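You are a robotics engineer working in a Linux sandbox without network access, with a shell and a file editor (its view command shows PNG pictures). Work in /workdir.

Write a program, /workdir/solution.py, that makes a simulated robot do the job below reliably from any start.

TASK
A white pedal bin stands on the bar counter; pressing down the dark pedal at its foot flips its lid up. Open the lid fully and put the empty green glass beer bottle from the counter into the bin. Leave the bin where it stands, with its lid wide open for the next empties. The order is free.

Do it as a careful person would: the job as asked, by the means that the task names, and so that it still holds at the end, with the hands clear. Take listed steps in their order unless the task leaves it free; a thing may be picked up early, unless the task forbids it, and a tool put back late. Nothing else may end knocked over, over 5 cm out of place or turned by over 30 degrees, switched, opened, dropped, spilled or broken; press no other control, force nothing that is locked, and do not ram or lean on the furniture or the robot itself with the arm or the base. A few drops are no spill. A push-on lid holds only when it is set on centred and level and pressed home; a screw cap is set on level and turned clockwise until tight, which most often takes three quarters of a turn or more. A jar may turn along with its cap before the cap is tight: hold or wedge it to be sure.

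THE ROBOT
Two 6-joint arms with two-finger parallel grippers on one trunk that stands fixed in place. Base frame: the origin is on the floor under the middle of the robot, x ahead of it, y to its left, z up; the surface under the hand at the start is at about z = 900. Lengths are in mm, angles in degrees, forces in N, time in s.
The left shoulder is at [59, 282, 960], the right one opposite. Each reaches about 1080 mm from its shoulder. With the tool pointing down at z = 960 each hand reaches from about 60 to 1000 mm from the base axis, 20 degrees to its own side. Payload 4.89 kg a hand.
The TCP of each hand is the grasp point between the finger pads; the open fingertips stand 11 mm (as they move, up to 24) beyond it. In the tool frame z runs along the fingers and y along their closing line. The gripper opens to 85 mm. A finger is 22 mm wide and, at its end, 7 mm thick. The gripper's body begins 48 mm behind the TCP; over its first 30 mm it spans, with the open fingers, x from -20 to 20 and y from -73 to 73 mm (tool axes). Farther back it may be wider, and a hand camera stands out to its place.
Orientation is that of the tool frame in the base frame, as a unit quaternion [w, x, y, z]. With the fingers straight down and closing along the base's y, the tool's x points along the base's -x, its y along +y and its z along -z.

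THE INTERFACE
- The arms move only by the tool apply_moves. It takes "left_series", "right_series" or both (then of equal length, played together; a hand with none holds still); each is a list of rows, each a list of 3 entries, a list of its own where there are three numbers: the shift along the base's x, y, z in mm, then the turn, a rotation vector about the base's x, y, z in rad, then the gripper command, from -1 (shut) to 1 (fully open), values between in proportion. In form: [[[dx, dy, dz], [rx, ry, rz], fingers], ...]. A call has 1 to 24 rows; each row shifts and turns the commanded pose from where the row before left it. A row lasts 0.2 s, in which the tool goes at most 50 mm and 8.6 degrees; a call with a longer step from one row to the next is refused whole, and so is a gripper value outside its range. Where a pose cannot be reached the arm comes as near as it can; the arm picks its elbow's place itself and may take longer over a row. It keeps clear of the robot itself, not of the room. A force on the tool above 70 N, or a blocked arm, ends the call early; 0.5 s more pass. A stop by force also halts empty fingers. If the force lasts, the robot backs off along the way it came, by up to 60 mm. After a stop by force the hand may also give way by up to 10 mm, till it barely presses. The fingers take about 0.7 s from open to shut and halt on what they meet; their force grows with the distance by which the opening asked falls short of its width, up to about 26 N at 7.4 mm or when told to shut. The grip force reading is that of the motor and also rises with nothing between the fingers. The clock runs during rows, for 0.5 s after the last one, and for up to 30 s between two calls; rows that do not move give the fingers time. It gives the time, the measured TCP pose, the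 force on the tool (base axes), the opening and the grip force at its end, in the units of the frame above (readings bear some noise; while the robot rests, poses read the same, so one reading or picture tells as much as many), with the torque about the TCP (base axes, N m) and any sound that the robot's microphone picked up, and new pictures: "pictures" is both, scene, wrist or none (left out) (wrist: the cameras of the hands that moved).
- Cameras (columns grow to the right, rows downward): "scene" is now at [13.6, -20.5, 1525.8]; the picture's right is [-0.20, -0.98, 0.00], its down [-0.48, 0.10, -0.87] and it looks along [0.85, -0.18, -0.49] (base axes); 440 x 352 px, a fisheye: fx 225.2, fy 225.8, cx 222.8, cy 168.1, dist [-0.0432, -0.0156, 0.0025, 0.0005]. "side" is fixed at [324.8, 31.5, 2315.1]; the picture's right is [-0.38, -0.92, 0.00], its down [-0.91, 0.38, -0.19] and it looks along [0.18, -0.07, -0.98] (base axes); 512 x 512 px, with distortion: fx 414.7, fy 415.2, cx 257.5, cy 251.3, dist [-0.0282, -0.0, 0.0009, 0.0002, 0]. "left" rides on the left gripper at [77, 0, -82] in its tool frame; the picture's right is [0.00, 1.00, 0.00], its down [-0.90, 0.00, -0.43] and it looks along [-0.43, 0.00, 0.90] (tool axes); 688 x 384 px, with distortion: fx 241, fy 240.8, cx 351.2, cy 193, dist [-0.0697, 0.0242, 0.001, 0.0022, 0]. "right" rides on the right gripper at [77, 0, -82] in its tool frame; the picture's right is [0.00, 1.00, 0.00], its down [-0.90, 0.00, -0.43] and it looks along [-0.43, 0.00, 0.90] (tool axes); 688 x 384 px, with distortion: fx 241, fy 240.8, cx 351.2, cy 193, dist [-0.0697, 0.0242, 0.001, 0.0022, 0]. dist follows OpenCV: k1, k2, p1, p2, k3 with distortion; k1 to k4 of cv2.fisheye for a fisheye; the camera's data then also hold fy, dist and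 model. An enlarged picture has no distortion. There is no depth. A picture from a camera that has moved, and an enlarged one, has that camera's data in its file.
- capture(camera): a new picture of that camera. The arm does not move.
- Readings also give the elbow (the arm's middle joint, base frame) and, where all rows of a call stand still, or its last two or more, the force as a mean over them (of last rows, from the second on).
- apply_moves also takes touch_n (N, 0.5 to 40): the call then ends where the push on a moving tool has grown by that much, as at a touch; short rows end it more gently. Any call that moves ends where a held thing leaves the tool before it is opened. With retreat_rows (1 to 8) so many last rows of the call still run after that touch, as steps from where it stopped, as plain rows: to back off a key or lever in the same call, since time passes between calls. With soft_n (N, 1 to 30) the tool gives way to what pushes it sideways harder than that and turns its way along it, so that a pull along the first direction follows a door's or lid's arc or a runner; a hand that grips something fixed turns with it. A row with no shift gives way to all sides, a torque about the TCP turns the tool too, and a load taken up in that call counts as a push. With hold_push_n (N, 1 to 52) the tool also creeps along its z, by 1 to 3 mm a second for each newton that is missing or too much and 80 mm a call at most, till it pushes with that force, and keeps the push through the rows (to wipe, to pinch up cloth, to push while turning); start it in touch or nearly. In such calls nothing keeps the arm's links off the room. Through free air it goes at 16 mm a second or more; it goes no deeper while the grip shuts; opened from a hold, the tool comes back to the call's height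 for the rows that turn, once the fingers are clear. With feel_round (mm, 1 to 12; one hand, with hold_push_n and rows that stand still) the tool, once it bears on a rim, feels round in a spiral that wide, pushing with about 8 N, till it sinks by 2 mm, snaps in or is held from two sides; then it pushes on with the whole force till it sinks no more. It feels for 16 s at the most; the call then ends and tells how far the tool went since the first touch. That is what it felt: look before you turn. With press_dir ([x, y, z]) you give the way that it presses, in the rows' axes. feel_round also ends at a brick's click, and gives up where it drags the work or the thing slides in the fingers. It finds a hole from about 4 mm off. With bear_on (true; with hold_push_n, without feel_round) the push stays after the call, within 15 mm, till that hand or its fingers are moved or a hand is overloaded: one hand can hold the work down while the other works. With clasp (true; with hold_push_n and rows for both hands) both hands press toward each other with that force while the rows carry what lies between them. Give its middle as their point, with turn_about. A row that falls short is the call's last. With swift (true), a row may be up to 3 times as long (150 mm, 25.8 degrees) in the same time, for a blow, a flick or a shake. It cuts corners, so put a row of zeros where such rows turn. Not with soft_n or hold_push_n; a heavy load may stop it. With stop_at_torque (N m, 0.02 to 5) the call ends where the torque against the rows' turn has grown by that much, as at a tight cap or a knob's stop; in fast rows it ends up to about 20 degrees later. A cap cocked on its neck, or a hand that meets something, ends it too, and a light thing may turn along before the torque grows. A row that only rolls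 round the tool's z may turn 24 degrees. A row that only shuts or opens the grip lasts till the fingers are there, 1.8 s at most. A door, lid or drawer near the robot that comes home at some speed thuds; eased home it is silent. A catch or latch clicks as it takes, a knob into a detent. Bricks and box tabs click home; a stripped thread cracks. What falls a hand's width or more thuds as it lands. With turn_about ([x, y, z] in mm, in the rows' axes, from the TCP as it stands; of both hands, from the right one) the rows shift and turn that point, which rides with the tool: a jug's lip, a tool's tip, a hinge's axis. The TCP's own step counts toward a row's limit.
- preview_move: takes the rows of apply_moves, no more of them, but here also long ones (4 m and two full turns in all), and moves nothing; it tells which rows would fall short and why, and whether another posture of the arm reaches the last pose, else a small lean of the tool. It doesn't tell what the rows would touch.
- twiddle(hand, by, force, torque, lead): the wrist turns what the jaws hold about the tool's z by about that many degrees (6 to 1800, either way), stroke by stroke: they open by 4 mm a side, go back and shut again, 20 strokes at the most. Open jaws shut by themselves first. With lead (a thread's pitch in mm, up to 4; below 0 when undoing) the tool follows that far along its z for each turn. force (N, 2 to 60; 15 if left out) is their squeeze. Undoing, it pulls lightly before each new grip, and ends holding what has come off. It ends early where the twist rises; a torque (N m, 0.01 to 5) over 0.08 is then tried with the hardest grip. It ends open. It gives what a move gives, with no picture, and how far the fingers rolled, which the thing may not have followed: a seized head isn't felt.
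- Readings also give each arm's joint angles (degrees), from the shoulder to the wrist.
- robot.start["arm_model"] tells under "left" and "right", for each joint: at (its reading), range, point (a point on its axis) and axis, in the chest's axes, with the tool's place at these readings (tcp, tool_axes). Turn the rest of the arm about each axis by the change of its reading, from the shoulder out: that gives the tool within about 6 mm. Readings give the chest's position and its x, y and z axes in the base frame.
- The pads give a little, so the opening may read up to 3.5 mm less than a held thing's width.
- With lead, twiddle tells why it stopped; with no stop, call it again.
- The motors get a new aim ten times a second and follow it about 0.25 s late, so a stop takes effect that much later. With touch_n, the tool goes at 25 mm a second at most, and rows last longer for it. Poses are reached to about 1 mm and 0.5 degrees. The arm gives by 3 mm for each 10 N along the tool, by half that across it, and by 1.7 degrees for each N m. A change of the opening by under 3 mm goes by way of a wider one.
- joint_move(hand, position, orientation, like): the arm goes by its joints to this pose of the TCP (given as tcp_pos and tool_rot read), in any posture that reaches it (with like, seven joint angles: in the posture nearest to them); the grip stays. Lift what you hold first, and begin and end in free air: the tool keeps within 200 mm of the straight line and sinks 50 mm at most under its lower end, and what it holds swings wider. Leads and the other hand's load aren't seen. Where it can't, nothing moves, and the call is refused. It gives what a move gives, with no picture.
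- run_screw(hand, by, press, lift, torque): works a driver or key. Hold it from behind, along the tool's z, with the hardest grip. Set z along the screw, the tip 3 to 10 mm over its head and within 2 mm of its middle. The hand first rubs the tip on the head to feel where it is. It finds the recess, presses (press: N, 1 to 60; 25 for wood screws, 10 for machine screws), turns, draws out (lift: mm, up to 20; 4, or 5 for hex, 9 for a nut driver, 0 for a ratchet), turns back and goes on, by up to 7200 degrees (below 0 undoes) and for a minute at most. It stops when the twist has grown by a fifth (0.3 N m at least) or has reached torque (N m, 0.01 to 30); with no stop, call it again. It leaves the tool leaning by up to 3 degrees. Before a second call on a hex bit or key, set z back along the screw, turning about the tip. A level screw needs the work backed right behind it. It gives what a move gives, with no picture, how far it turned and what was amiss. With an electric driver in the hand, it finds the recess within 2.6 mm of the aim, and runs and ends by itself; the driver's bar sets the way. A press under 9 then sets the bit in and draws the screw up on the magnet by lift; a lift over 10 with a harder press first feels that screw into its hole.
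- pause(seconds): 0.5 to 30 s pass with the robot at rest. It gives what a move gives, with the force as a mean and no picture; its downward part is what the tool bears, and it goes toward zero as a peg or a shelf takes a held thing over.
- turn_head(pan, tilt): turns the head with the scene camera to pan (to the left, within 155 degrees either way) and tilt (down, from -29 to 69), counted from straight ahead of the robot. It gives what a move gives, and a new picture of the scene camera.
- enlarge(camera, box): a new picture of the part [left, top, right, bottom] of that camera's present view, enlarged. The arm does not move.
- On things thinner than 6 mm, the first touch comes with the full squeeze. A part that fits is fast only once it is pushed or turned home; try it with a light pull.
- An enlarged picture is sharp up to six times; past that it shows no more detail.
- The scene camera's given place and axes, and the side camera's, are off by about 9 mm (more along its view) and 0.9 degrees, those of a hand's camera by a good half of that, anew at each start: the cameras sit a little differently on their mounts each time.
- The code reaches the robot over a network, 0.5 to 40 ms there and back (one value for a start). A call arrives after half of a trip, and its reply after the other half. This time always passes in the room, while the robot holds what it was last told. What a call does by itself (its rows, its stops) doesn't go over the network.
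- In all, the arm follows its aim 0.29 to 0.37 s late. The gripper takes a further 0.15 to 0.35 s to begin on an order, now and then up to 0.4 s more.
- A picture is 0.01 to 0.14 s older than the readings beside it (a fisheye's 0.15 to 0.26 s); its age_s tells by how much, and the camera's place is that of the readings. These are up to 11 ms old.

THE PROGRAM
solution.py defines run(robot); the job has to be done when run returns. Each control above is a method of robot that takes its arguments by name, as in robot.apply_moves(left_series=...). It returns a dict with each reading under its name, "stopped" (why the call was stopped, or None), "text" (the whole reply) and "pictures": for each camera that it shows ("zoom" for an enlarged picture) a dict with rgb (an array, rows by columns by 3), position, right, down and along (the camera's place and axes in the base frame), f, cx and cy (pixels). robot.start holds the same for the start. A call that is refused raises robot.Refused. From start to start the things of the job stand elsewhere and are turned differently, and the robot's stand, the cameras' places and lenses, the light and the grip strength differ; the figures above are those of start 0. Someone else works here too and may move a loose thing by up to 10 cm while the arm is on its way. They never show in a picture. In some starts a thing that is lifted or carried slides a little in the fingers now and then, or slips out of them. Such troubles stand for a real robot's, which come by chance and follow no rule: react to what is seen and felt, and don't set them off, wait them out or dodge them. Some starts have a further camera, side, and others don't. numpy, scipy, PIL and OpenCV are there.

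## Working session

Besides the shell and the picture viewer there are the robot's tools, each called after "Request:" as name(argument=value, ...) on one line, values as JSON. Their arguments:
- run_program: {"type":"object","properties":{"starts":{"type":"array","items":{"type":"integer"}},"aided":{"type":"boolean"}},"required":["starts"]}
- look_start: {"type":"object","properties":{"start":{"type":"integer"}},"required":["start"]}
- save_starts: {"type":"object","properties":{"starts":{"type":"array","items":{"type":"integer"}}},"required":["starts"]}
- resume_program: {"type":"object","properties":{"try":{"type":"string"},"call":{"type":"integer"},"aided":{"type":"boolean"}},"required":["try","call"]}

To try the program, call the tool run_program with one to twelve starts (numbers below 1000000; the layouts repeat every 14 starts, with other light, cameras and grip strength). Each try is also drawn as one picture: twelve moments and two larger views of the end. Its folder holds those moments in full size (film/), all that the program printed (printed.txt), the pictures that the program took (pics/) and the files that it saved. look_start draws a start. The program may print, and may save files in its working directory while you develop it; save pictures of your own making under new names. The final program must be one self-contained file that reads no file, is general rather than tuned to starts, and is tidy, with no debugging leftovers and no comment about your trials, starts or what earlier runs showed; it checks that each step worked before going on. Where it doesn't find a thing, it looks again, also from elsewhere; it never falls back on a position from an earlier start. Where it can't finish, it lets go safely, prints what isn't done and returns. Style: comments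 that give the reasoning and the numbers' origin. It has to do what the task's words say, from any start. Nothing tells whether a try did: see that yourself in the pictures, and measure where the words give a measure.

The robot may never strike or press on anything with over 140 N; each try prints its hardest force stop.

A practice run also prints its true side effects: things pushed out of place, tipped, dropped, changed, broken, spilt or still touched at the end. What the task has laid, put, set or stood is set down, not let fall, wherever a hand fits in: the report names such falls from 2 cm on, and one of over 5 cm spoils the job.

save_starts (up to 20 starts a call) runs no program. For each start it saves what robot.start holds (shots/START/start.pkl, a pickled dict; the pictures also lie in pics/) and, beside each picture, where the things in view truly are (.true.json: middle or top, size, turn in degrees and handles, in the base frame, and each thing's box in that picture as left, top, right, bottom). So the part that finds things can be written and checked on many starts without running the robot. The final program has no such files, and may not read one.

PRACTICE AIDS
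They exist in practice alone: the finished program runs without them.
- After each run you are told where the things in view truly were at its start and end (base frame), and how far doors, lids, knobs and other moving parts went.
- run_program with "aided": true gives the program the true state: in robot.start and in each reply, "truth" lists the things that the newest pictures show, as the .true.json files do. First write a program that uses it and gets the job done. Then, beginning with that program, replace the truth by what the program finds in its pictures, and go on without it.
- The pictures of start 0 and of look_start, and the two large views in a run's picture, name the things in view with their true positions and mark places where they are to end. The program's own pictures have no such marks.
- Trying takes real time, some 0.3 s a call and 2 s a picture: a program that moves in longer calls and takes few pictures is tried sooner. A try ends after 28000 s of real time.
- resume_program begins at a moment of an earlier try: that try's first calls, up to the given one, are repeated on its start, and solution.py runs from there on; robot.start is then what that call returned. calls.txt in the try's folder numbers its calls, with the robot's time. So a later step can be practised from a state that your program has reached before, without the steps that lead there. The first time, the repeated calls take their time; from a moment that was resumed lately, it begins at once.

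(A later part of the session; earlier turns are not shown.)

```bash
cd /workdir/dev/parts; cat 40_plan* 50_view*
```

```text
# ---------------------------------------------------------------- finding a way

def between(a, b):
    """Postures from a (left out) to b, about 15 mm apart."""
    steps = int(np.linalg.norm((b - a) * LEVER) / 15) + 1
    return a + np.linspace(0, 1, steps + 1)[1:, None] * (b - a)


def resample(path, spacing):
    s = np.r_[0, np.cumsum(np.linalg.norm(np.diff(path, axis=0) * LEVER, axis=1) + 1e-9)]
    at = np.linspace(0, s[-1], max(int(s[-1] / spacing), 5))
    return np.stack([np.interp(at, s, joint) for joint in path.T], -1)


def search(hand, free, a, b, known, rng):
    """Some way from a to b through postures that are `free` (two random trees grown together), or None.

    `known` are postures of earlier routes, which lead the trees through passages found before."""
    if free(between(a, b)).all():
        return np.array([a, b])
    trees = [([a], [-1]), ([b], [-1])]

    def grow(tree, goal, most):
        nodes, parents = tree
        k = np.argmin((((np.array(nodes) - goal) * LEVER) ** 2).sum(1))
        line = between(nodes[k], goal)
        count = np.argmin(np.r_[free(line[:most]), False])
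        for i in range((count - 1) % 4, count, 4):
            nodes.append(line[i])
            parents.append(k)
            k = len(nodes) - 1
        return count > 0, count == len(line)

    def branch(tree):
        k, way = len(tree[0]) - 1, []
        while k >= 0:
            way.append(tree[0][k])
            k = tree[1][k]
        return way

    for i in range(2000):
        near, far = trees[i % 2], trees[1 - i % 2]
        if known and rng.random() < 0.3:
            goal = known[rng.integers(len(known))]
        else:
            # Free room is mostly overhead, so new goals are drawn from high nodes and a little above them.
            picks = np.array([near[0][k] for k in rng.integers(len(near[0]), size=rng.choice([1, 4, 12]))])
            pos, rot = links(hand, picks)[:2]
            k, scale = np.argmax(pos[:, 2]), rng.choice([0.3, 1.0, 2.0])
            turn = Rotation.from_rotvec(scale * rng.normal(0, 0.2, 3)).as_matrix()
            goal = joints_for(hand, pos[k] + scale * (rng.normal(0, 60, 3) + 40 * UP), turn @ rot[k])
            if not in_range(goal):
                goal = np.clip(picks[k] + scale * rng.normal(0, 70, 6) / LEVER, Q_LOW, Q_HIGH)
        if grow(near, goal, 16)[0] and grow(far, near[0][-1], 60)[1]:
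            return np.array(branch(trees[0])[::-1] + branch(trees[1]))
    return None


def shorten(free, path):
    """The path without the detours that straight joint moves can cut."""
    kept, i = [path[0]], 0
    while i < len(path) - 1:
        j = len(path) - 1
        while j > i + 1 and not free(between(path[i], path[j])).all():
            j -= max(1, (j - i) // 4)
        kept.append(path[j])
        i = j
    return np.array(kept)


def relax(arm, path):
    """The path as a rubber band, pushed off whatever is nearer than 50 mm."""
    band = resample(path, 30) * LEVER
    probes = np.vstack([np.zeros(6), 0.5 * np.eye(6)])

    def energy(x):
        band[1:-1] = x.reshape(-1, 6)
        q = (band[1:-1, None] + probes) / LEVER
        push = (np.maximum(50 - arm.gaps(q), 0) ** 3).sum(-1) / 40 + 400 * arm.strain(q) ** 4
        stretch = np.diff(band, axis=0)
        slope = (push[:, 1:] - push[:, :1]) / 0.5 - 2 * np.diff(stretch, axis=0)
        return push[:, 0].sum() + (stretch ** 2).sum(), slope.ravel()

    bounds = np.tile(np.c_[Q_LOW * LEVER + 1, Q_HIGH * LEVER - 1], (len(band) - 2, 1))
    best = minimize(energy, band[1:-1].flatten(), jac=True, method='L-BFGS-B', bounds=bounds, options={'maxiter': 70})
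    band[1:-1] = best.x.reshape(-1, 6)
    return band / LEVER


def route(arm, a, b, known, rng):
    """A smooth way between two postures that is as clear as can be found, or None."""
    ends = np.clip([a, b], Q_LOW, Q_HIGH)
    at_ends = arm.clearance(ends)
    if at_ends.min() < -20:
        return None

    def spare(q, margin):
        """Clearance beyond the margin; close to an end that has less, less is asked."""
        funnel = at_ends - 3 + 0.06 * np.linalg.norm((q[:, None] - ends) * LEVER, axis=-1)
        return arm.clearance(q) - np.minimum(margin, funnel.min(1))

    for margin in (16, 7):
        def free(q):
            return spare(q, margin) >= 0

        path = search(arm.hand, free, *ends, known, rng)
        if path is not None:
            path = shorten(free, path)
            smooth = relax(arm, path)
            path = smooth if spare(resample(smooth, 10), margin).min() > -3 else path
            known.extend(resample(path, 50))
            return path
    return None


def best_choices(judge, low, high, rng):
    """Good and mutually different parameter sets within bounds, best first, as (score, parameters).

    `judge` scores many sets at once. The best of a random draw are bred in ever narrower rounds."""
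    low, span = np.array(low, float), np.subtract(high, low)
    x = rng.random((4000, len(low)))
    score = judge(*(low + x * span).T)
    for spread in (0.08, 0.05, 0.03, 0.015, 0):
        kept = []
        for k in np.argsort(-score)[:600]:
            if len(kept) < 10 and (not kept or np.abs(x[kept] - x[k]).max(1).min() > 0.2):
                kept.append(k)
        x, score = x[kept], score[kept]
        if spread:
            young = np.clip(np.repeat(x, 70, 0) + rng.normal(0, spread, (70 * len(x), len(low))), 0, 1)
            x, score = np.vstack([x, young]), np.r_[score, judge(*(low + young * span).T)]
    return [(s, low + row * span) for s, row in zip(score, x)]


def pedal_poses(arm, rng):
    """Ways to press the pedal with shut fingers, as (score, TCP at the first touch, axes)."""
    pressed = replace(arm, room=replace(arm.room, lid=ANY_LID[:3], pedal_top=PEDAL_TOP - PEDAL_TRAVEL))

    def pose(azimuth, tilt, roll, ahead, aside):
        rot = tool_axes(azimuth, tilt, roll)
        return arm.room.on_bin(ahead, aside, PEDAL_TOP + 7) - FINGERTIP * rot[..., 2], rot

    def judge(*choice):
        tcp, rot = pose(*choice)
        gap = np.minimum(arm.clearance_along([tcp, tcp + HOVER * UP], rot, ['pedal']),
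                         pressed.clearance_along([tcp - PEDAL_TRAVEL * UP], rot, ['pedal', 'counter']))
        # Given room enough, a steep hand on the pedal's middle is best.
        return np.minimum(gap, 25) - 0.08 * (choice[1] - 20) - 0.1 * np.abs(choice[4]) - 0.3 * (choice[3] - 154)

    found = best_choices(judge, (-180, 10, -180, 154, -30), (180, 60, 180, 164, 30), rng)
    return [(score, *pose(*choice)) for score, choice in found if score > 0]


def lid_poses(arm, start, rng):
    """Ways to ease the lid over with a fingertip on its underside, as (score, spot on the lid, axes)."""
    def pose(azimuth, tilt, roll, radius, around):
        spot = BIN_R + radius * np.cos(np.radians(around)), radius * np.sin(np.radians(around))
        return spot, tool_axes(azimuth, tilt, roll)

    def judge(*choice):
        (along, aside), rot = pose(*choice)
        gaps = [replace(arm, room=replace(arm.room, lid=(angle,))).clearance_along(
            [arm.room.on_lid(angle, along, aside, above) - FINGERTIP * rot[..., 2]], rot, touching)
            for angle, above, touching in [(start, -LID_OFF, [])] + [(a, -10, ['lid']) for a in np.linspace(start, LID_OPEN + 3, 4)]]
        # Far from the hinge the push is lightest and tells the lid's angle best.
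        return np.minimum(np.min(gaps, 0), 25) - 0.03 * np.maximum(200 - along, 0) - 0.03 * np.abs(aside)

    found = best_choices(judge, (-180, 20, -180, 0, -120), (180, 110, 180, 108, 120), rng)
    return [(score, *pose(*choice)) for score, choice in found if score > 0]


def shift_near(room, wish, angles, margin):
    """The shift of the bin nearest to `wish` that leaves its lid, at these angles, `margin` off the lamp."""
    shifts = np.stack(grid(*[np.arange(-50, 51, 2.0)] * 2, [0]), -1)
    shifts = shifts[np.linalg.norm(shifts, axis=1) <= MOST_SHIFT] - room.shifted

    def lamp_gaps(lid, moves):
        edge = room.lid_edge(*lid)
        edge = edge[room.to_lamp(edge) < 2 * MOST_SHIFT]
        return np.array([room.to_lamp(edge + move).min(initial=99) for move in moves])

    shifts = shifts[lamp_gaps(angles, shifts) >= margin]
    for share in (0.33, 0.67):
        shifts = shifts[lamp_gaps(room.lid, share * shifts) >= min(lamp_gaps(room.lid, [0])[0] - 1, 1)]
    if not len(shifts):
        raise Stuck('there is no room for the lid near the place of the bin')
    around = np.radians(np.arange(0, 360, 5))
    foot = np.vstack([room.on_bin(BIN_R * np.cos(around), BIN_R * np.sin(around), COUNTER + 30),
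                      room.on_bin(np.full(5, 175.0), np.linspace(-45, 45, 5), COUNTER + 30)])
    found = room.distances(foot + shifts[:, None])
    gap = np.minimum.reduce([found[name] for name in ('lamp', 'bottle', 'napkins') if name in found]).min(-1)
    # Its foot should keep off its neighbours, and off the counter's far edge.
    cost = np.linalg.norm(shifts - wish, axis=1) + 1.5 * np.maximum(4 - gap, 0) + 0.2 * (shifts - wish)[:, 0].clip(0)
    return shifts[np.argmin(cost)]


def push_poses(arm, shift, rng):
    """Ways to slide the bin by `shift` with shut fingers, as (score, TCP at the first touch, axes).

    The push aims at the bin's axis, so that it does not turn, and is low, so that it does not tip."""
    way, moved = unit(shift), replace(arm, room=replace(arm.room, bin=arm.room.bin + shift))

    def pose(swing, tilt, roll, height):
        rot = tool_axes(azimuth_of(way) + swing, tilt, roll)
        return arm.room.bin - (BIN_R + 5) * way + np.multiply.outer(height, UP) - FINGERTIP * rot[..., 2], rot

    def judge(*choice):
        tcp, rot = pose(*choice)
        gap = np.minimum.reduce([arm.clearance_along([tcp - PUSH_OFF * way], rot),
                                 arm.clearance_along([tcp], rot, ['bin']),
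                                 moved.clearance_along([tcp + shift], rot, ['bin'])])
        # Only the tips may touch, so the fingers must point at the wall by 30 degrees or more.
        return np.where(rot[..., 2] @ way > 0.5, np.minimum(gap, 22) - 0.04 * (choice[3] - 70), -99)

    found = best_choices(judge, (-60, 30, -180, 70), (60, 95, 180, 190), rng)
    return [(score, *pose(*choice)) for score, choice in found if score > 3]


def held_at(slant):
    """Base and axis of the bottle in the frame of a tool that grips its neck at this slant."""
    axis = tool_axes(0, slant)[2]
    return -NECK_GRIP * axis, axis


def pick_poses(arm, slant):
    """Ways to take the standing bottle by the neck at a slant, as (score, TCP, axes)."""
    rot, tcp = tool_axes(np.arange(0, 360, 6), slant), arm.room.bottle + NECK_GRIP * UP
    around = replace(arm, room=replace(arm.room, bottle=None))
    holding = replace(around, opening=30, held=held_at(slant))
    score = np.minimum.reduce([arm.clearance_along([tcp - STAND_OFF * rot[..., 2]], rot),
                               around.clearance_along([tcp, tcp - 40 * rot[..., 2]], rot),
                               holding.clearance_along([tcp + h * UP for h in (LIFT / 2, LIFT)], rot, ['counter', 'clutter', 'pedal'])])
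    return [(score[k], tcp, rot[k]) for k in np.argsort(-score) if score[k] > 6]


def place_poses(arm, start, rng):
    """Ways to stand the held bottle on the bin's floor and lift the hand off it, as (score, TCP, axes).

    Given room enough, a posture near to `start` is best."""
    base, axis = arm.held
    opened = replace(arm, opening=RELEASE)

    def pose(azimuth, ahead, aside):
        rot = tool_axes(azimuth, np.degrees(np.arctan2(-axis[0], -axis[2])))
        return arm.room.on_bin(ahead, aside, BIN_FLOOR) - rot @ base, rot

    def judge(azimuth, ahead, aside):
        tcp, rot = pose(azimuth, ahead, aside)
        gap = opened.clearance_along([tcp + h * UP for h in (0, SET_DOWN / 2, SET_DOWN)], rot, ['counter'])
        # The pedal's lever lies on the floor, 25 mm wide, from the wall to 55 mm before the middle.
        gap = np.minimum(gap, to_block(55 - ahead, np.abs(aside) - 13) - 25)
        travel = np.nan_to_num(np.linalg.norm((joints_for(arm.hand, tcp, rot) - start) * LEVER, axis=-1))
        return np.minimum(gap, 28) * (1 - travel / 8000)

    found = best_choices(judge, (-180, -75, -75), (180, 75, 75), rng)
    return [(score, *pose(*choice)) for score, choice in found if score > 5]


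def view_poses(arm, target, wish, distance, rng):
    """Ways to see a point along about the direction `wish` from about `distance`, as (score, TCP, axes)."""
    # The camera looks 25.5 degrees off the tool's z; with 10 more, the point is well clear of the fingers.
    mount = Rotation.from_euler('y', 15.5, degrees=True).as_matrix()

    def pose(azimuth, tilt, roll, far):
        sight = tool_axes(azimuth, tilt, roll)
        eye = target - np.asarray(far)[..., None] * sight[..., 2]
        return eye - sight @ mount @ CAMERA_AT, sight @ mount, eye

    def judge(*choice):
        tcp, rot, eye = pose(*choice)
        found = arm.room.distances(target + np.linspace(0.15, 0.9, 9)[:, None, None] * (eye - target))
        hidden = np.maximum(25 - np.minimum(found['bin'], found['lid']).min(0), 0)
        off = np.degrees(np.arccos(np.clip(unit(target - eye) @ unit(wish), -1, 1)))
        # The hand stays above a bottle that may stand anywhere.
        gap = np.minimum(arm.clearance_along([tcp], rot), tcp[..., 2] - FINGERTIP - COUNTER - 260)
        return (np.minimum(gap, 40) - hidden - 0.2 * off
                - 0.03 * np.abs(choice[3] - distance) - 0.02 * np.abs(choice[2]))

    found = best_choices(judge, (-180, 0, -180, 0.8 * distance), (180, 85, 180, 1.6 * distance), rng)
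    return [(score, *pose(*choice)[:2]) for score, choice in found if score > 10]


# ---------------------------------------------------------------- seeing

class View:
    """A hand camera's picture, with its edges and its green."""

    def __init__(self, picture, hand):
        self.picture, self.hand, self.rgb = picture, hand, np.asarray(picture['rgb'], np.float32)
        self.aim(np.zeros(3), np.zeros(3))
        # In the logarithm, a contrast counts the same in the shade as under the lamp.
        grey = cv2.GaussianBlur(np.log(self.rgb.mean(-1) + 25), (0, 0), 0.9)
        gx, gy = (cv2.Sobel(grey, cv2.CV_32F, *order) / 8 for order in ((1, 0), (0, 1)))
        ridge = cv2.Canny(*((4000 * g).astype(np.int16) for g in (gx, gy)), 20, 20, L2gradient=True) > 0
        # Squaring doubles the angle, so that both flanks of a thin line count alike.
        slope = gx + 1j * gy
        edges = ridge * slope ** 2 / (np.abs(slope) ** 2 + 0.015 ** 2)
        self.edges, self.blurred = np.dstack([edges.real, edges.imag]).astype(np.float32), {}
        # How yellowish green each pixel is, whatever its brightness: the colour of the bottle's lip.
        self.green = cv2.GaussianBlur(np.log(self.rgb + 25), (0, 0), 0.8) @ np.float32([-0.35, 1, -0.65])

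    def aim(self, shift, turn):
        """Allow for how the camera sits on its mount: shifted, and turned (degrees) about the TCP; camera axes."""
        axes = np.array([self.picture[name] for name in ('right', 'down', 'along')], float)
        self.tcp = self.picture['position'] - CAMERA_AXES @ CAMERA_AT @ axes
        self.axes = Rotation.from_rotvec(turn @ axes, degrees=True).apply(axes)
        self.eye = self.tcp + (CAMERA_AXES @ CAMERA_AT + shift) @ self.axes
        return self

    def pixel(self, points):
        """Column + i * row of points; NaN outside the picture."""
        p, (k1, k2, p1, p2, k3) = self.picture, np.float32(self.picture['dist'])
        x, y, z = np.tensordot(self.axes, points - self.eye, (1, -1)).astype(np.float32)
        x, y = x / np.maximum(z, 1e-3), y / np.maximum(z, 1e-3)
        r2 = np.minimum(x * x + y * y, 4)
        gain = 1 + r2 * (k1 + r2 * (k2 + r2 * k3))
        u = p['cx'] + p['f'] * (x * gain + 2 * p1 * x * y + p2 * (r2 + 2 * x * x))
        v = p['cy'] + p['fy'] * (y * gain + 2 * p2 * x * y + p1 * (r2 + 2 * y * y))
        inside = (r2 < 4) & (u > 1) & (u < self.rgb.shape[1] - 2) & (v > 1) & (v < self.rgb.shape[0] - 2)
        return np.where(inside, u + 1j * v, np.nan)

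    @staticmethod
    def sample(image, pixel):
        """An image's values at pixels, with the channels first; NaN outside it."""
        flat = np.nan_to_num(np.atleast_2d(pixel), nan=-9).reshape(-1, pixel.shape[-1])
        values = cv2.remap(image, np.float32(flat.real), np.float32(flat.imag), cv2.INTER_LINEAR, borderValue=[np.nan] * 4)
        return np.moveaxis(values.reshape(*pixel.shape, -1), -1, 0)

    def match(self, points, tangents, blur):
        """For each point of a contour, from -1 to 1: how well an edge within `blur` pixels runs along it."""
        if blur not in self.blurred:
            self.blurred[blur] = cv2.GaussianBlur(self.edges, (0, 0), blur) * np.float32(blur * np.sqrt(2 * np.pi))
        pixel = self.pixel(points)
        along = (self.pixel(points + 0.5 * tangents) - pixel) ** 2
        cos, sin = self.sample(self.blurred[blur], pixel)
        return np.clip(-(cos * along.real + sin * along.imag) / (np.abs(along) + 1e-9), -1, 1)


def outline(eye, base, axis, sides=(), rings=()):
    """Points and tangents of a round body's contour as seen from `eye`, for many bases (and axes) at once.

    sides: (height, radius) to (height, radius) in so many points; rings: height, radius and the angles
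    to be taken, counted from the side that faces the eye."""
    base, axis = (v[..., None, :] for v in np.broadcast_arrays(base, axis))
    rise = dot(eye - base, axis)[..., None]
    near = eye - base - rise * axis
    distance, near = np.linalg.norm(near, axis=-1, keepdims=True), unit(near)
    aside, points, tangents = np.cross(axis, near), [], []
    for (h0, r0), (h1, r1), count in sides:
        share, slope = (np.arange(count)[:, None] + 0.5) / count, (r1 - r0) / (h1 - h0)
        h, r = h0 + share * (h1 - h0), r0 + share * (r1 - r0)
        cos = (r + slope * (rise - h)) / np.maximum(distance, 1e-3)     # where the sight line grazes the cone
        sin = np.sqrt(np.where(np.abs(cos) < 1, 1 - cos ** 2, np.nan))
        for out in (cos * near + sin * aside, cos * near - sin * aside):
            points.append(base + h * axis + r * out)
            tangents.append(axis + slope * out)
    for h, r, angles in rings:
        cos, sin = np.cos(np.radians(angles))[:, None], np.sin(np.radians(angles))[:, None]
        points.append(base + h * axis + r * (cos * near + sin * aside))
        tangents.append(cos * aside - sin * near)
    return np.concatenate(points, -2), np.concatenate(tangents, -2)


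def straight_edges(*edges):
    """Points and tangents along edges given as (start, end, count)."""
    points = [np.linspace(a, b, 2 * count + 1)[1::2] for a, b, count in edges]
    return np.vstack(points), np.vstack([[unit(np.subtract(b, a, dtype=float))] * count for a, b, count in edges])


def polish(score, start, spread, blurs=(3, 2, 1.2), count=60, rounds=3):
    """The parameters near `start` with the best score(parameters, blur), and that score.

    A random cloud is drawn ever closer round its best members, while the edges are made sharper."""
    rng, mean, cover = np.random.default_rng(0), np.array(start, float), np.diag(np.square(spread, dtype=float))
    for blur in np.repeat(blurs, rounds):
        cloud = rng.multivariate_normal(mean, cover, count)
        best = cloud[np.argsort(-score(cloud, blur))[:count // 6]] - mean
        mean, cover = mean + best.mean(0), 0.2 * cover + 0.8 * best.T @ best / len(best)
    return mean, score(mean[None], blurs[-1])[0]


def best_fit(score, start, reach, step, blurs=(3, 2, 1.2), rivals=3):
    """The parameters within `reach` of `start` with the best score(parameters, blur), and that score.

    A few rival peaks of a coarse grid are each polished."""
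    reach, step = np.atleast_1d(reach), np.atleast_1d(step)
    tried = start + np.stack(grid(*[np.arange(-r, r + s / 2, s) for r, s in zip(reach, step)]), -1)
    scores = np.concatenate([score(part, blurs[0]) for part in np.array_split(tried, len(tried) // 500 + 1)])
    peaks = []
    for _ in range(rivals):
        best = tried[np.argmax(scores)]
        scores = np.where((np.abs(tried - best) < 2.5 * step).all(1), -np.inf, scores)
        peaks.append(polish(score, best, 0.6 * step, blurs, 24 * len(step), 2))
    return max(peaks, key=lambda peak: peak[1])


def mean_in_sight(matches):
    """The mean over the points that are in sight in each view; less, if few of them are."""
    match = np.concatenate(matches, -1)
    return np.nansum(match, -1) / (0.75 * np.isfinite(match).sum(-1) + 0.25 * match.shape[-1])


def support(views, contour, blur):
    """How well the pictures bear a contour out, from 0 to 1. `contour` maps a view to points and tangents."""
    return mean_in_sight([view.match(*contour(view), blur) for view in views])


def find_mount(views):
    """How far a hand's camera sits from its nominal place (camera axes), by where its open fingers appear."""
    edges = []      # of the two pads: 22 wide, 7 thick, 85 apart, from 26 behind the TCP to 11 beyond it
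    for inner, outer in ((42.5, 49.5), (-42.5, -49.5)):
        edges += [((11, inner, -26), (11, inner, 9), 8), ((11, outer, -26), (11, outer, 9), 8),
                  ((9, inner, 11), (-9, inner, 11), 4), ((-11, inner, 9), (-11, inner, -26), 8),
                  ((11, inner, -26.5), (-11, inner, -26.5), 5), ((11, inner, 10.5), (11, outer, 10.5), 3),
                  ((11, inner, -26.5), (11, outer, -26.5), 3)]
    points, tangents = (part @ CAMERA_AXES.T for part in straight_edges(*edges))

    def score(shift, blur):
        return support(views, lambda view: (view.tcp + (points - shift[:, None]) @ view.axes, tangents @ view.axes), blur)

    return best_fit(score, 0, (15, 15, 24), (1.5, 1.5, 3))[0]
```

```bash
cd /workdir/dev/parts; cat 55_find* 60_body* 65_eyes*
```

```text
# ---------------------------------------------------------------- finding things

# The contours below are in each thing's own sizes, with heights counted from its foot. Rings are taken
# on the side that faces the camera, on the far side, or all round.
NEAR, FAR, ROUND = np.arange(-70, 71, 10.0), np.arange(110, 251, 10.0), np.arange(0, 360, 30.0)
# The middle of the counter, and how far from it a thing is looked for: as far as the arms reach.
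MIDDLE, ANYWHERE = np.array([600.0, 0.0, COUNTER]), 480


def rectangle(a, b, c, counts):
    """The edges of a rectangle, given three corners in a row and the numbers of points on its sides."""
    d = np.add(a, c) - b
    return [(a, b, counts[0]), (b, c, counts[1]), (c, d, counts[0]), (d, a, counts[1])]


def placed(contour, origin, azimuth):
    """A contour turned to many azimuths and set at as many origins."""
    axes = np.stack(np.broadcast_arrays(heading(azimuth), heading(azimuth + 90), UP), -2)
    return origin[..., None, :] + contour[0] @ axes, contour[1] @ axes


def joined(*contours):
    return tuple(np.concatenate(parts, -2) for parts in zip(*contours))


def past_bin(room, view, contour):
    """The contour with those points blanked that the bin hides from the camera."""
    points, tangents = contour
    start, way = (points - room.bin)[..., :2], view.eye - points
    length2 = dot(way[..., :2], way[..., :2])
    nearest = -dot(start, way[..., :2]) / length2
    half_chord = np.sqrt(np.maximum(nearest ** 2 + ((BIN_R - 4) ** 2 - dot(start, start)) / length2, 0))
    hidden = (half_chord > 0) & (nearest > 0) & (points[..., 2] + (nearest - half_chord) * way[..., 2] < BIN_TOP)
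    return np.where(hidden[..., None], np.nan, points), tangents


def bin_contour(view, base):
    """The white wall between its dark foot and its dark rim, which looks the same whatever the lid does."""
    return outline(view.eye, base, UP, [((25, 122.5), (330, 122.5), 14)], [(22, 122.5, NEAR), (336, 123, NEAR)])


def find_bin(views, near, reach):
    """The foot of the bin's axis, and the score."""
    def score(place, blur):
        return support(views, lambda view: bin_contour(view, on_counter(place)), blur)

    place, top = best_fit(score, near[:2], (reach, reach), (10, 10), (5, 3, 1.5))
    return on_counter(place), top


def find_turns(views, base):
    """How each hand's camera is turned on its mount: so that all pictures agree on one place of the bin."""
    def score(x, blur):
        def contour(view):
            points, tangents = bin_contour(view, on_counter(x))
            turn = np.radians(x[:, 2:5] if view.hand == 'left' else x[:, 5:]) @ view.axes
            return points - np.cross(turn[:, None], points - view.tcp), tangents

        return support(views, contour, blur)

    # The mounts are said to be off by about half a degree, which shifts the bin by about 4 mm.
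    x = polish(score, np.r_[base[:2], np.zeros(6)], [4, 4] + [0.5] * 6, count=150, rounds=6)[0]
    return {'left': x[2:5], 'right': x[5:]}


def lid_contour(room, angle):
    """The edge of the lid's underside."""
    around = np.radians(np.arange(0, 360, 8))
    ring, on = (room.on_lid(angle, BIN_R + 125.5 * np.cos(a), 125.5 * np.sin(a), 0) for a in (around, around + 0.01))
    return ring, unit(on - ring)


def find_lid(views, room):
    """The lid's angle, and the score: by the edge of the raised lid, or by the dome of the shut one."""
    def score(angle, blur):
        return support(views, lambda view: past_bin(room, view, lid_contour(room, angle)), blur)

    (angle,), top = best_fit(score, 58, 42, 1)
    shut = support(views, lambda view: outline(view.eye, room.bin[None], UP, rings=[(370, 109, FAR)]), 1.2)[0]
    return (0.0, shut) if shut > top else (angle, top)


def find_facing(views, room):
    """The azimuth of the pedal, and the score: by the pedal, the hinge block opposite it, and the lid or its tab."""
    contour = straight_edges(*rectangle((127, -45, 44), (127, 45, 44), (175, 45, 44), (8, 6)),
                             *rectangle((-124, -33, 311), (-124, 33, 311), (-124, 33, 361), (5, 5)))
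    if 0 in room.lid:
        tab = rectangle((124, -37, 353), (124, 37, 353), (146, 37, 353), (5, 3))[1:]
        contour = joined(contour, straight_edges(*tab))
    if max(room.lid) > LID_BY_PEDAL:
        contour = joined(contour, lid_contour(Room(bin=np.zeros(3)), LID_OPEN))

    def score(x, blur):
        return support(views, lambda view: past_bin(room, view, placed(contour, room.bin, x[:, 0])), blur)

    (facing,), top = best_fit(score, 0, 180, 1.5)
    return facing, top


def find_lamp(views, room):
    """The place under the lamp's shade with the azimuth from its pole to there, and the score."""
    def shade_score(place, blur):
        below, above = (373, 38.5), (423, 14.5)
        return support(views, lambda view: outline(view.eye, on_counter(place), UP, [(below, above, 6)],
                                                   [(*below, NEAR[1::2]), (*above, ROUND[::2])]), blur)

    def stem_score(x, blur):
        foot = shade - LAMP_REACH * heading(x[:, 0])
        bend = foot + LAMP_BEND * UP
        rising = unit(shade + LAMP_HEAD * UP - bend)
        return support(views, lambda view: past_bin(room, view, joined(
            outline(view.eye, foot, UP, [((40, 6.5), (285, 6.5), 10)], [(2, 54, ROUND)]),
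            outline(view.eye, bend, rising, [((15, 6.5), (140, 6.5), 12)]))), blur)

    place, top = best_fit(shade_score, MIDDLE[:2], (ANYWHERE, ANYWHERE), (7, 7), (3.5, 2, 1.2), rivals=5)
    shade = on_counter(place)
    return (shade, best_fit(stem_score, 0, 180, 1.5)[0][0]), top


def find_napkins(views, room):
    """The place and azimuth of the napkins, which stand far above the other clutter, and the score."""
    corners = [(-73, -18, 127), (73, -18, 127), (73, 18, 127), (-73, 18, 127)]
    contour = straight_edges(*rectangle(*corners[:3], (7, 2)), *[((x, y, 20), (x, y, z), 3) for x, y, z in corners])

    def score(x, blur):
        return support(views, lambda view: past_bin(room, view, placed(contour, on_counter(x), x[:, 2])), blur)

    # They matter only within an arm's width of the pedal or the bin's wall.
    x, top = best_fit(score, (*room.bin[:2], 0), (400, 400, 85), (12, 12, 10), (3.5, 2, 1.2), rivals=8)
    return (on_counter(x), x[2]), top


def bottle_score(views, room, base, axis, blur):
    """The nearly clear glass shows by its outline and, with less weight, by the green of its lip."""
    def seen(view, sides=(), rings=()):
        contour = outline(view.eye, base, axis, sides, rings)
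        return contour if room is None else past_bin(room, view, contour)

    def greener(view):
        lip, beside = (view.sample(view.green, view.pixel(seen(view, rings=[(223, r, ROUND)])[0]))[0] for r in (12.5, 23))
        return np.clip((lip - beside) / 0.06, -1, 1)

    sides = [((8, 30.5), (120, 30.5), 8), ((126, 29), (170, 15.5), 3), ((176, 14), (214, 13.5), 4)]
    rings = [(6, 30.5, NEAR[1::3]), (218, 14.3, NEAR[1::2]), (227, 12.5, ROUND), (227.5, 9.8, ROUND)]
    return 0.7 * support(views, lambda view: seen(view, sides, rings), blur) + 0.3 * mean_in_sight(list(map(greener, views)))


def find_bottle(views, room, near, reach, step=6):
    """The base of the bottle where it stands at the height of `near`, and the score. Inside the bin, room is None."""
    def base(place):
        return on_counter(place) + (near[2] - COUNTER) * UP

    place, top = best_fit(lambda x, blur: bottle_score(views, room, base(x), UP, blur),
                          near[:2], (reach, reach), (step, step), (2.5, 1.5, 1.2), rivals=5)
    return base(place), top


# ---------------------------------------------------------------- moving

class Body:
    """The robot's controls in terms of tool poses, and its latest readings."""

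    def __init__(self, robot):
        self.robot, self.now = robot, robot.start
        self.room, self.rng = Room(), np.random.default_rng(0)
        self.opening = dict.fromkeys(HANDS, 85.0)   # as commanded
        self.held = dict.fromkeys(HANDS)            # the bottle's base and axis in the tool frame
        self.known = {hand: [] for hand in HANDS}   # postures of the routes found so far
        self.trail = {hand: [] for hand in HANDS}   # the poses that each hand has come through
        self.moved_last, self.in_touch = HANDS[0], dict.fromkeys(HANDS, False)

    def call(self, control, **args):
        try:
            reply = getattr(self.robot, control)(**args)
        except self.robot.Refused as refusal:
            raise Stuck(f'the robot refused a call: {refusal}') from refusal
        if 'left_tcp_pos' in reply:
            self.now = reply
        return reply

    def pose(self, hand):
        w, x, y, z = self.now[hand + '_tool_rot']
        return np.array(self.now[hand + '_tcp_pos'], float), Rotation.from_quat([x, y, z, w]).as_matrix()

    def joints(self, hand):
        return np.radians(np.delete(self.now[hand + '_joint angles'], 2))

    def width(self, hand):
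        return self.now[hand + '_grip_width']

    def lift_on(self, hand):
        """The upward force on the tool, as a mean over a second."""
        return self.call('pause', seconds=1.0)[hand + '_mean force'][2]

    def arm(self, hand, **changes):
        """This arm for the planner, with the other one standing where it is."""
        other = OTHER[hand]
        balls = arm_balls(other, self.joints(other), hand_balls(self.width(other)))
        return replace(Arm(hand, self.room, balls, self.width(hand), self.held[hand]), **changes)

    def plan(self, arm, start, goal):
        return route(arm, start, goal, self.known[arm.hand], self.rng)

    def fingers(self, hand, opening):
        """Open or shut the fingers; six rows cover their delay and their 0.7 s of travel."""
        if opening != self.opening[hand]:
            self.opening[hand] = opening
            self.call('apply_moves', **{hand + '_series': [[[0, 0, 0], [0, 0, 0], opening / 42.5 - 1]] * 6})

    def trace(self, hand, pos, rot, pace, touch_n=None):
        """Follow tool poses at `pace` mm a row; tells whether a touch of `touch_n` ended that early."""
        self.moved_last = hand
        pos, rot = (np.concatenate([[now], way]) for now, way in zip(self.pose(hand), (pos, rot)))
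        # A row's limits are 50 mm and 8.6 degrees, which makes a radian worth 330 mm.
        turns = Rotation.from_matrix(rot[1:] @ np.swapaxes(rot[:-1], 1, 2)).magnitude()
        s = np.r_[0, np.cumsum(np.maximum(np.linalg.norm(np.diff(pos, axis=0), axis=1), 330 * turns) + 1e-6)]
        slerp = Slerp(s, Rotation.from_matrix(rot))
        cuts = np.linspace(0, s[-1], int(s[-1] / pace / 22) + 2)
        options = {'touch_n': touch_n} if touch_n else {}
        for a, b in zip(cuts, cuts[1:]):
            # Each call of at most 24 rows starts and ends softly, so that the bottle is not jerked.
            steps = np.r_[0.3, 0.7, np.ones(max(int((b - a) / pace) - 1, 0)), 0.7, 0.3]
            at = np.minimum(a + (b - a) * np.cumsum(steps) / steps.sum(), s[-1])
            here, axes = self.pose(hand)
            p = np.vstack([here, np.stack([np.interp(at, s, c) for c in pos.T], -1)])
            r = Rotation.concatenate([Rotation.from_matrix(axes), slerp(at)])
            rows = [[shift.tolist(), turn.tolist(), self.opening[hand] / 42.5 - 1]
                    for shift, turn in zip(np.diff(p, axis=0), (r[1:] * r[:-1].inv()).as_rotvec())]
            reply = self.call('apply_moves', **{hand + '_series': rows}, **options)
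            stopped = 'the arm leant on something' if 'leant on' in reply['text'] else reply['stopped']
            self.in_touch[hand] = bool(stopped)
            here, axes = self.pose(hand)
            off = np.linalg.norm(p - here, axis=1) + 330 * (r * Rotation.from_matrix(axes.T)).magnitude()
            self.trail[hand] += zip(p[:np.argmin(off)], r.as_matrix())
            if self.held[hand] is not None and self.width(hand) < 15:
                self.held[hand] = None
                raise Stuck('the bottle has slipped out of the fingers')
            if stopped and touch_n and 'as much as was asked' in stopped:
                return True
            # Under the pedal's load the arm gives by up to 10 mm.
            if stopped or np.linalg.norm(here - p[-1]) > 15:
                raise Stuck(f'the {hand} hand did not get through ({stopped})')
        return False

    def slide(self, hand, goal, pace, touch_n=None):
        """Go straight to a place without turning; tells whether the tool touched something."""
        return self.trace(hand, [goal], [self.pose(hand)[1]], pace, touch_n)

    def shift(self, hand, by, pace, touch_n=None):
        return self.slide(hand, self.pose(hand)[0] + by, pace, touch_n)

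    def go(self, hand, pos, rot):
        """Reach a tool pose around all that is known, feeling the way wherever it is narrow."""
        arm, start, goal = self.arm(hand), self.joints(hand), joints_for(hand, pos, rot)
        if np.linalg.norm((goal - start) * LEVER) < 15:
            return
        path = self.plan(arm, start, goal)
        if path is None:
            raise Stuck(f'there is no clear way for the {hand} hand')
        path = resample(path, 6)
        narrow = np.convolve(arm.clearance(path) < 20, np.ones(11))[5:len(path) + 5] > 0
        cuts = np.r_[0, np.flatnonzero(np.diff(narrow)) + 1, len(path)]
        for a, b in zip(cuts, cuts[1:]):
            way = links(hand, path[max(a - 1, 0):b])[:2]
            # The bin slides at 7 N, so 4 N stops the hand before it shoves it.
            pace, touch_n = (8, 4) if narrow[a] else (40 if arm.held is None else 25, None)
            if len(way[0]) > 1 and self.trace(hand, *way, pace, touch_n):
                raise Stuck(f'the {hand} hand met something on its way')

    def back_off(self, hand):
        """Go back the way that the hand came until it is clear; from a touch, by two fingers' widths at least."""
        trail, arm, way = self.trail[hand], self.arm(hand), [self.pose(hand)]
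        while trail and (np.linalg.norm(way[-1][0] - way[0][0]) < 44 * self.in_touch[hand]
                         or arm.clearance_along([way[-1][0]], way[-1][1][None])[0] < 8):
            way.append(trail.pop())
        if len(way) > 1:
            kept = len(trail)
            try:
                self.trace(hand, *zip(*way[1:]), 6, touch_n=25)
            finally:
                del trail[kept:]


# ---------------------------------------------------------------- looking

# Where the hands look from: the TCP, and the tool's azimuth, tilt and roll. These places are over the
# lamp's height and all round the counter's middle. Each hand's last one is also where it waits, out of
# the other's way and of the lid's swing.
LOOKOUTS = {'left': [((665, 200, 1405), (-80, 42, 70)), ((520, 270, 1400), (-70, 22, 70)),
                     ((410, 310, 1455), (-72, 14, -100))],
            'right': [((330, -130, 1450), (-29, 20, 45)), ((530, -400, 1410), (120, 10, -10)),
                      ((325, -295, 1480), (89, 13, 0))]}
# For a closer search: the near, right, left and far parts of the counter.
SEARCH_SPOTS = [(320, -100), (550, -400), (400, 250), (780, -330)]
# Chance edges give a contour a score of up to about 0.2 over a round of pictures and 0.4 in a single
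# one; where a thing really is, it gets about twice that. A thing found this far off has been moved.
SEEN, SEEN_ONCE, MOVED = 0.3, 0.45, 10.0


class Eyes(Body):
    """Keeps the room up to date from the hands' cameras."""

    def __init__(self, robot):
        super().__init__(robot)
        self.mount = dict.fromkeys(HANDS, (np.zeros(3), np.zeros(3)))

    def view(self, hand):
        return View(self.call('capture', camera=hand)['pictures'][hand], hand).aim(*self.mount[hand])

    def retire(self, hand):
        """Go to this hand's waiting place."""
        pos, angles = LOOKOUTS[hand][-1]
        self.go(hand, np.array(pos, float), tool_axes(*angles))
        self.trail[hand].clear()

    def look_round(self, hands=HANDS, scatter=0.0):
        """Pictures from those of the hands' lookouts that are clear, or from places scattered about them."""
        views = []
        for hand in hands:
            for pos, angles in LOOKOUTS[hand][:-1]:
                pos = pos + scatter * self.rng.uniform((-1, -1, 0), 1)
                rot = tool_axes(*angles + scatter * self.rng.uniform(-0.2, 0.2, 3))
                if self.arm(hand).clearance_along([pos], rot[None])[0] > 12:
                    self.go(hand, pos, rot)
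                    views.append(self.view(hand))
            self.retire(hand)
            views.append(self.view(hand))
        return views

    def look_at(self, target, wish, distance):
        """Pictures of a point, by whichever hand gets the best sight of it: one, or none."""
        poses = [(*pose, hand) for hand in HANDS for pose in view_poses(self.arm(hand), target, wish, distance, self.rng)[:1]]
        if not poses:
            return []
        _, tcp, rot, hand = max(poses, key=lambda pose: pose[0])
        self.go(hand, tcp, rot)
        view = self.view(hand)
        self.retire(hand)
        return [view]

    def calibrate(self, views):
        """Find how the cameras really sit: their places by the fingers, their turns by the bin."""
        shifts = {hand: find_mount([view for view in views if view.hand == hand]) for hand in HANDS}
        base, score = find_bin([view.aim(shifts[view.hand], np.zeros(3)) for view in views], MIDDLE, ANYWHERE)
        if score < SEEN:
            raise Stuck('the bin is not in sight')
        turns = find_turns(views, base)
        self.mount = {hand: (shifts[hand], turns[hand]) for hand in HANDS}
        for view in views:
            view.aim(*self.mount[view.hand])

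    def survey(self, scatter):
        """Look round and find the bin, its lid and its tall neighbours; gives the pictures."""
        views = self.look_round(scatter=scatter)
        if self.room.bin is None:
            self.calibrate(views)
        base, score = find_bin(views, MIDDLE, ANYWHERE)
        if score < SEEN:
            raise Stuck('the bin is not in sight')
        room = replace(self.room, bin=base)
        # The pedal may be hidden behind the bin, and then only the lid and its hinge show.
        room.facing, score = find_facing(views, room)
        if score < SEEN / 2:
            raise Stuck('the pedal is not in sight')
        # The lamp is screwed down; the napkins are loose.
        if room.lamp is None:
            lamp, score = find_lamp(views, room)
            room.lamp = lamp if score > SEEN else None
        napkins, score = find_napkins(views, room)
        room.napkins = napkins if score > SEEN else room.napkins
        angle, score = find_lid(views, room)
        room.lid = (angle,) if score > 0.7 * SEEN else ANY_LID
        self.room = room
        if room.lid == ANY_LID:
            raise Stuck('the lid cannot be made out')
        return views

    def locate_bottle(self, views):
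        """Whether the bottle stands on the counter; in doubt, the hands look closer and then elsewhere."""
        for k, spot in enumerate([None, None, *SEARCH_SPOTS, ()]):
            self.room.bottle, score = find_bottle(views, self.room, MIDDLE, ANYWHERE)
            if score > SEEN:
                return True
            if spot != ():
                target = (self.room.bottle if spot is None else on_counter(spot)) + 120 * UP
                views = views + self.look_at(target, heading(90 * k - 45) - 1.3 * UP, 400)
        self.room.bottle = None
        return False

    def locate_binned_bottle(self, views):
        """Whether the bottle stands on the floor of the bin."""
        floor = self.room.bin + (BIN_FLOOR - COUNTER) * UP
        base, score = find_bottle(views, None, floor, 88, 4) if views else (None, 0)
        if score > SEEN_ONCE - 0.05:
            self.room.bottle = base
        return score > SEEN_ONCE - 0.05

    def check_places(self):
        """Before a contact: make sure that nobody has moved the bin or the bottle by the 10 cm that they may."""
        room, views = self.room, [self.view(hand) for hand in HANDS]
        base, score = find_bin(views, room.bin, 110)
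        if score > SEEN_ONCE and np.linalg.norm(base - room.bin) > MOVED:
            room.bin = base
            raise Stuck('the bin has been moved')
        if room.bottle is not None and room.bottle[2] < BIN_FLOOR - 10:
            base, score = find_bottle(views, room, room.bottle, 110)
            if score > SEEN_ONCE and np.linalg.norm(base - room.bottle) > MOVED:
                room.bottle = base
                raise Stuck('the bottle has been moved')

    def see_raised_lid(self, hand):
        """The lid's angle while the pedal is down, as this hand sees it."""
        angle, score = find_lid([self.view(hand)], self.room)
        if score < SEEN_ONCE:
            angle, score = find_lid(self.look_round([hand]), self.room)
        if score < 0.7 * SEEN:
            raise Stuck('the lid cannot be made out')
        # One picture tells the angle only to about 4 degrees.
        return LID_BY_PEDAL if abs(angle - LID_BY_PEDAL) < 5 else angle
```

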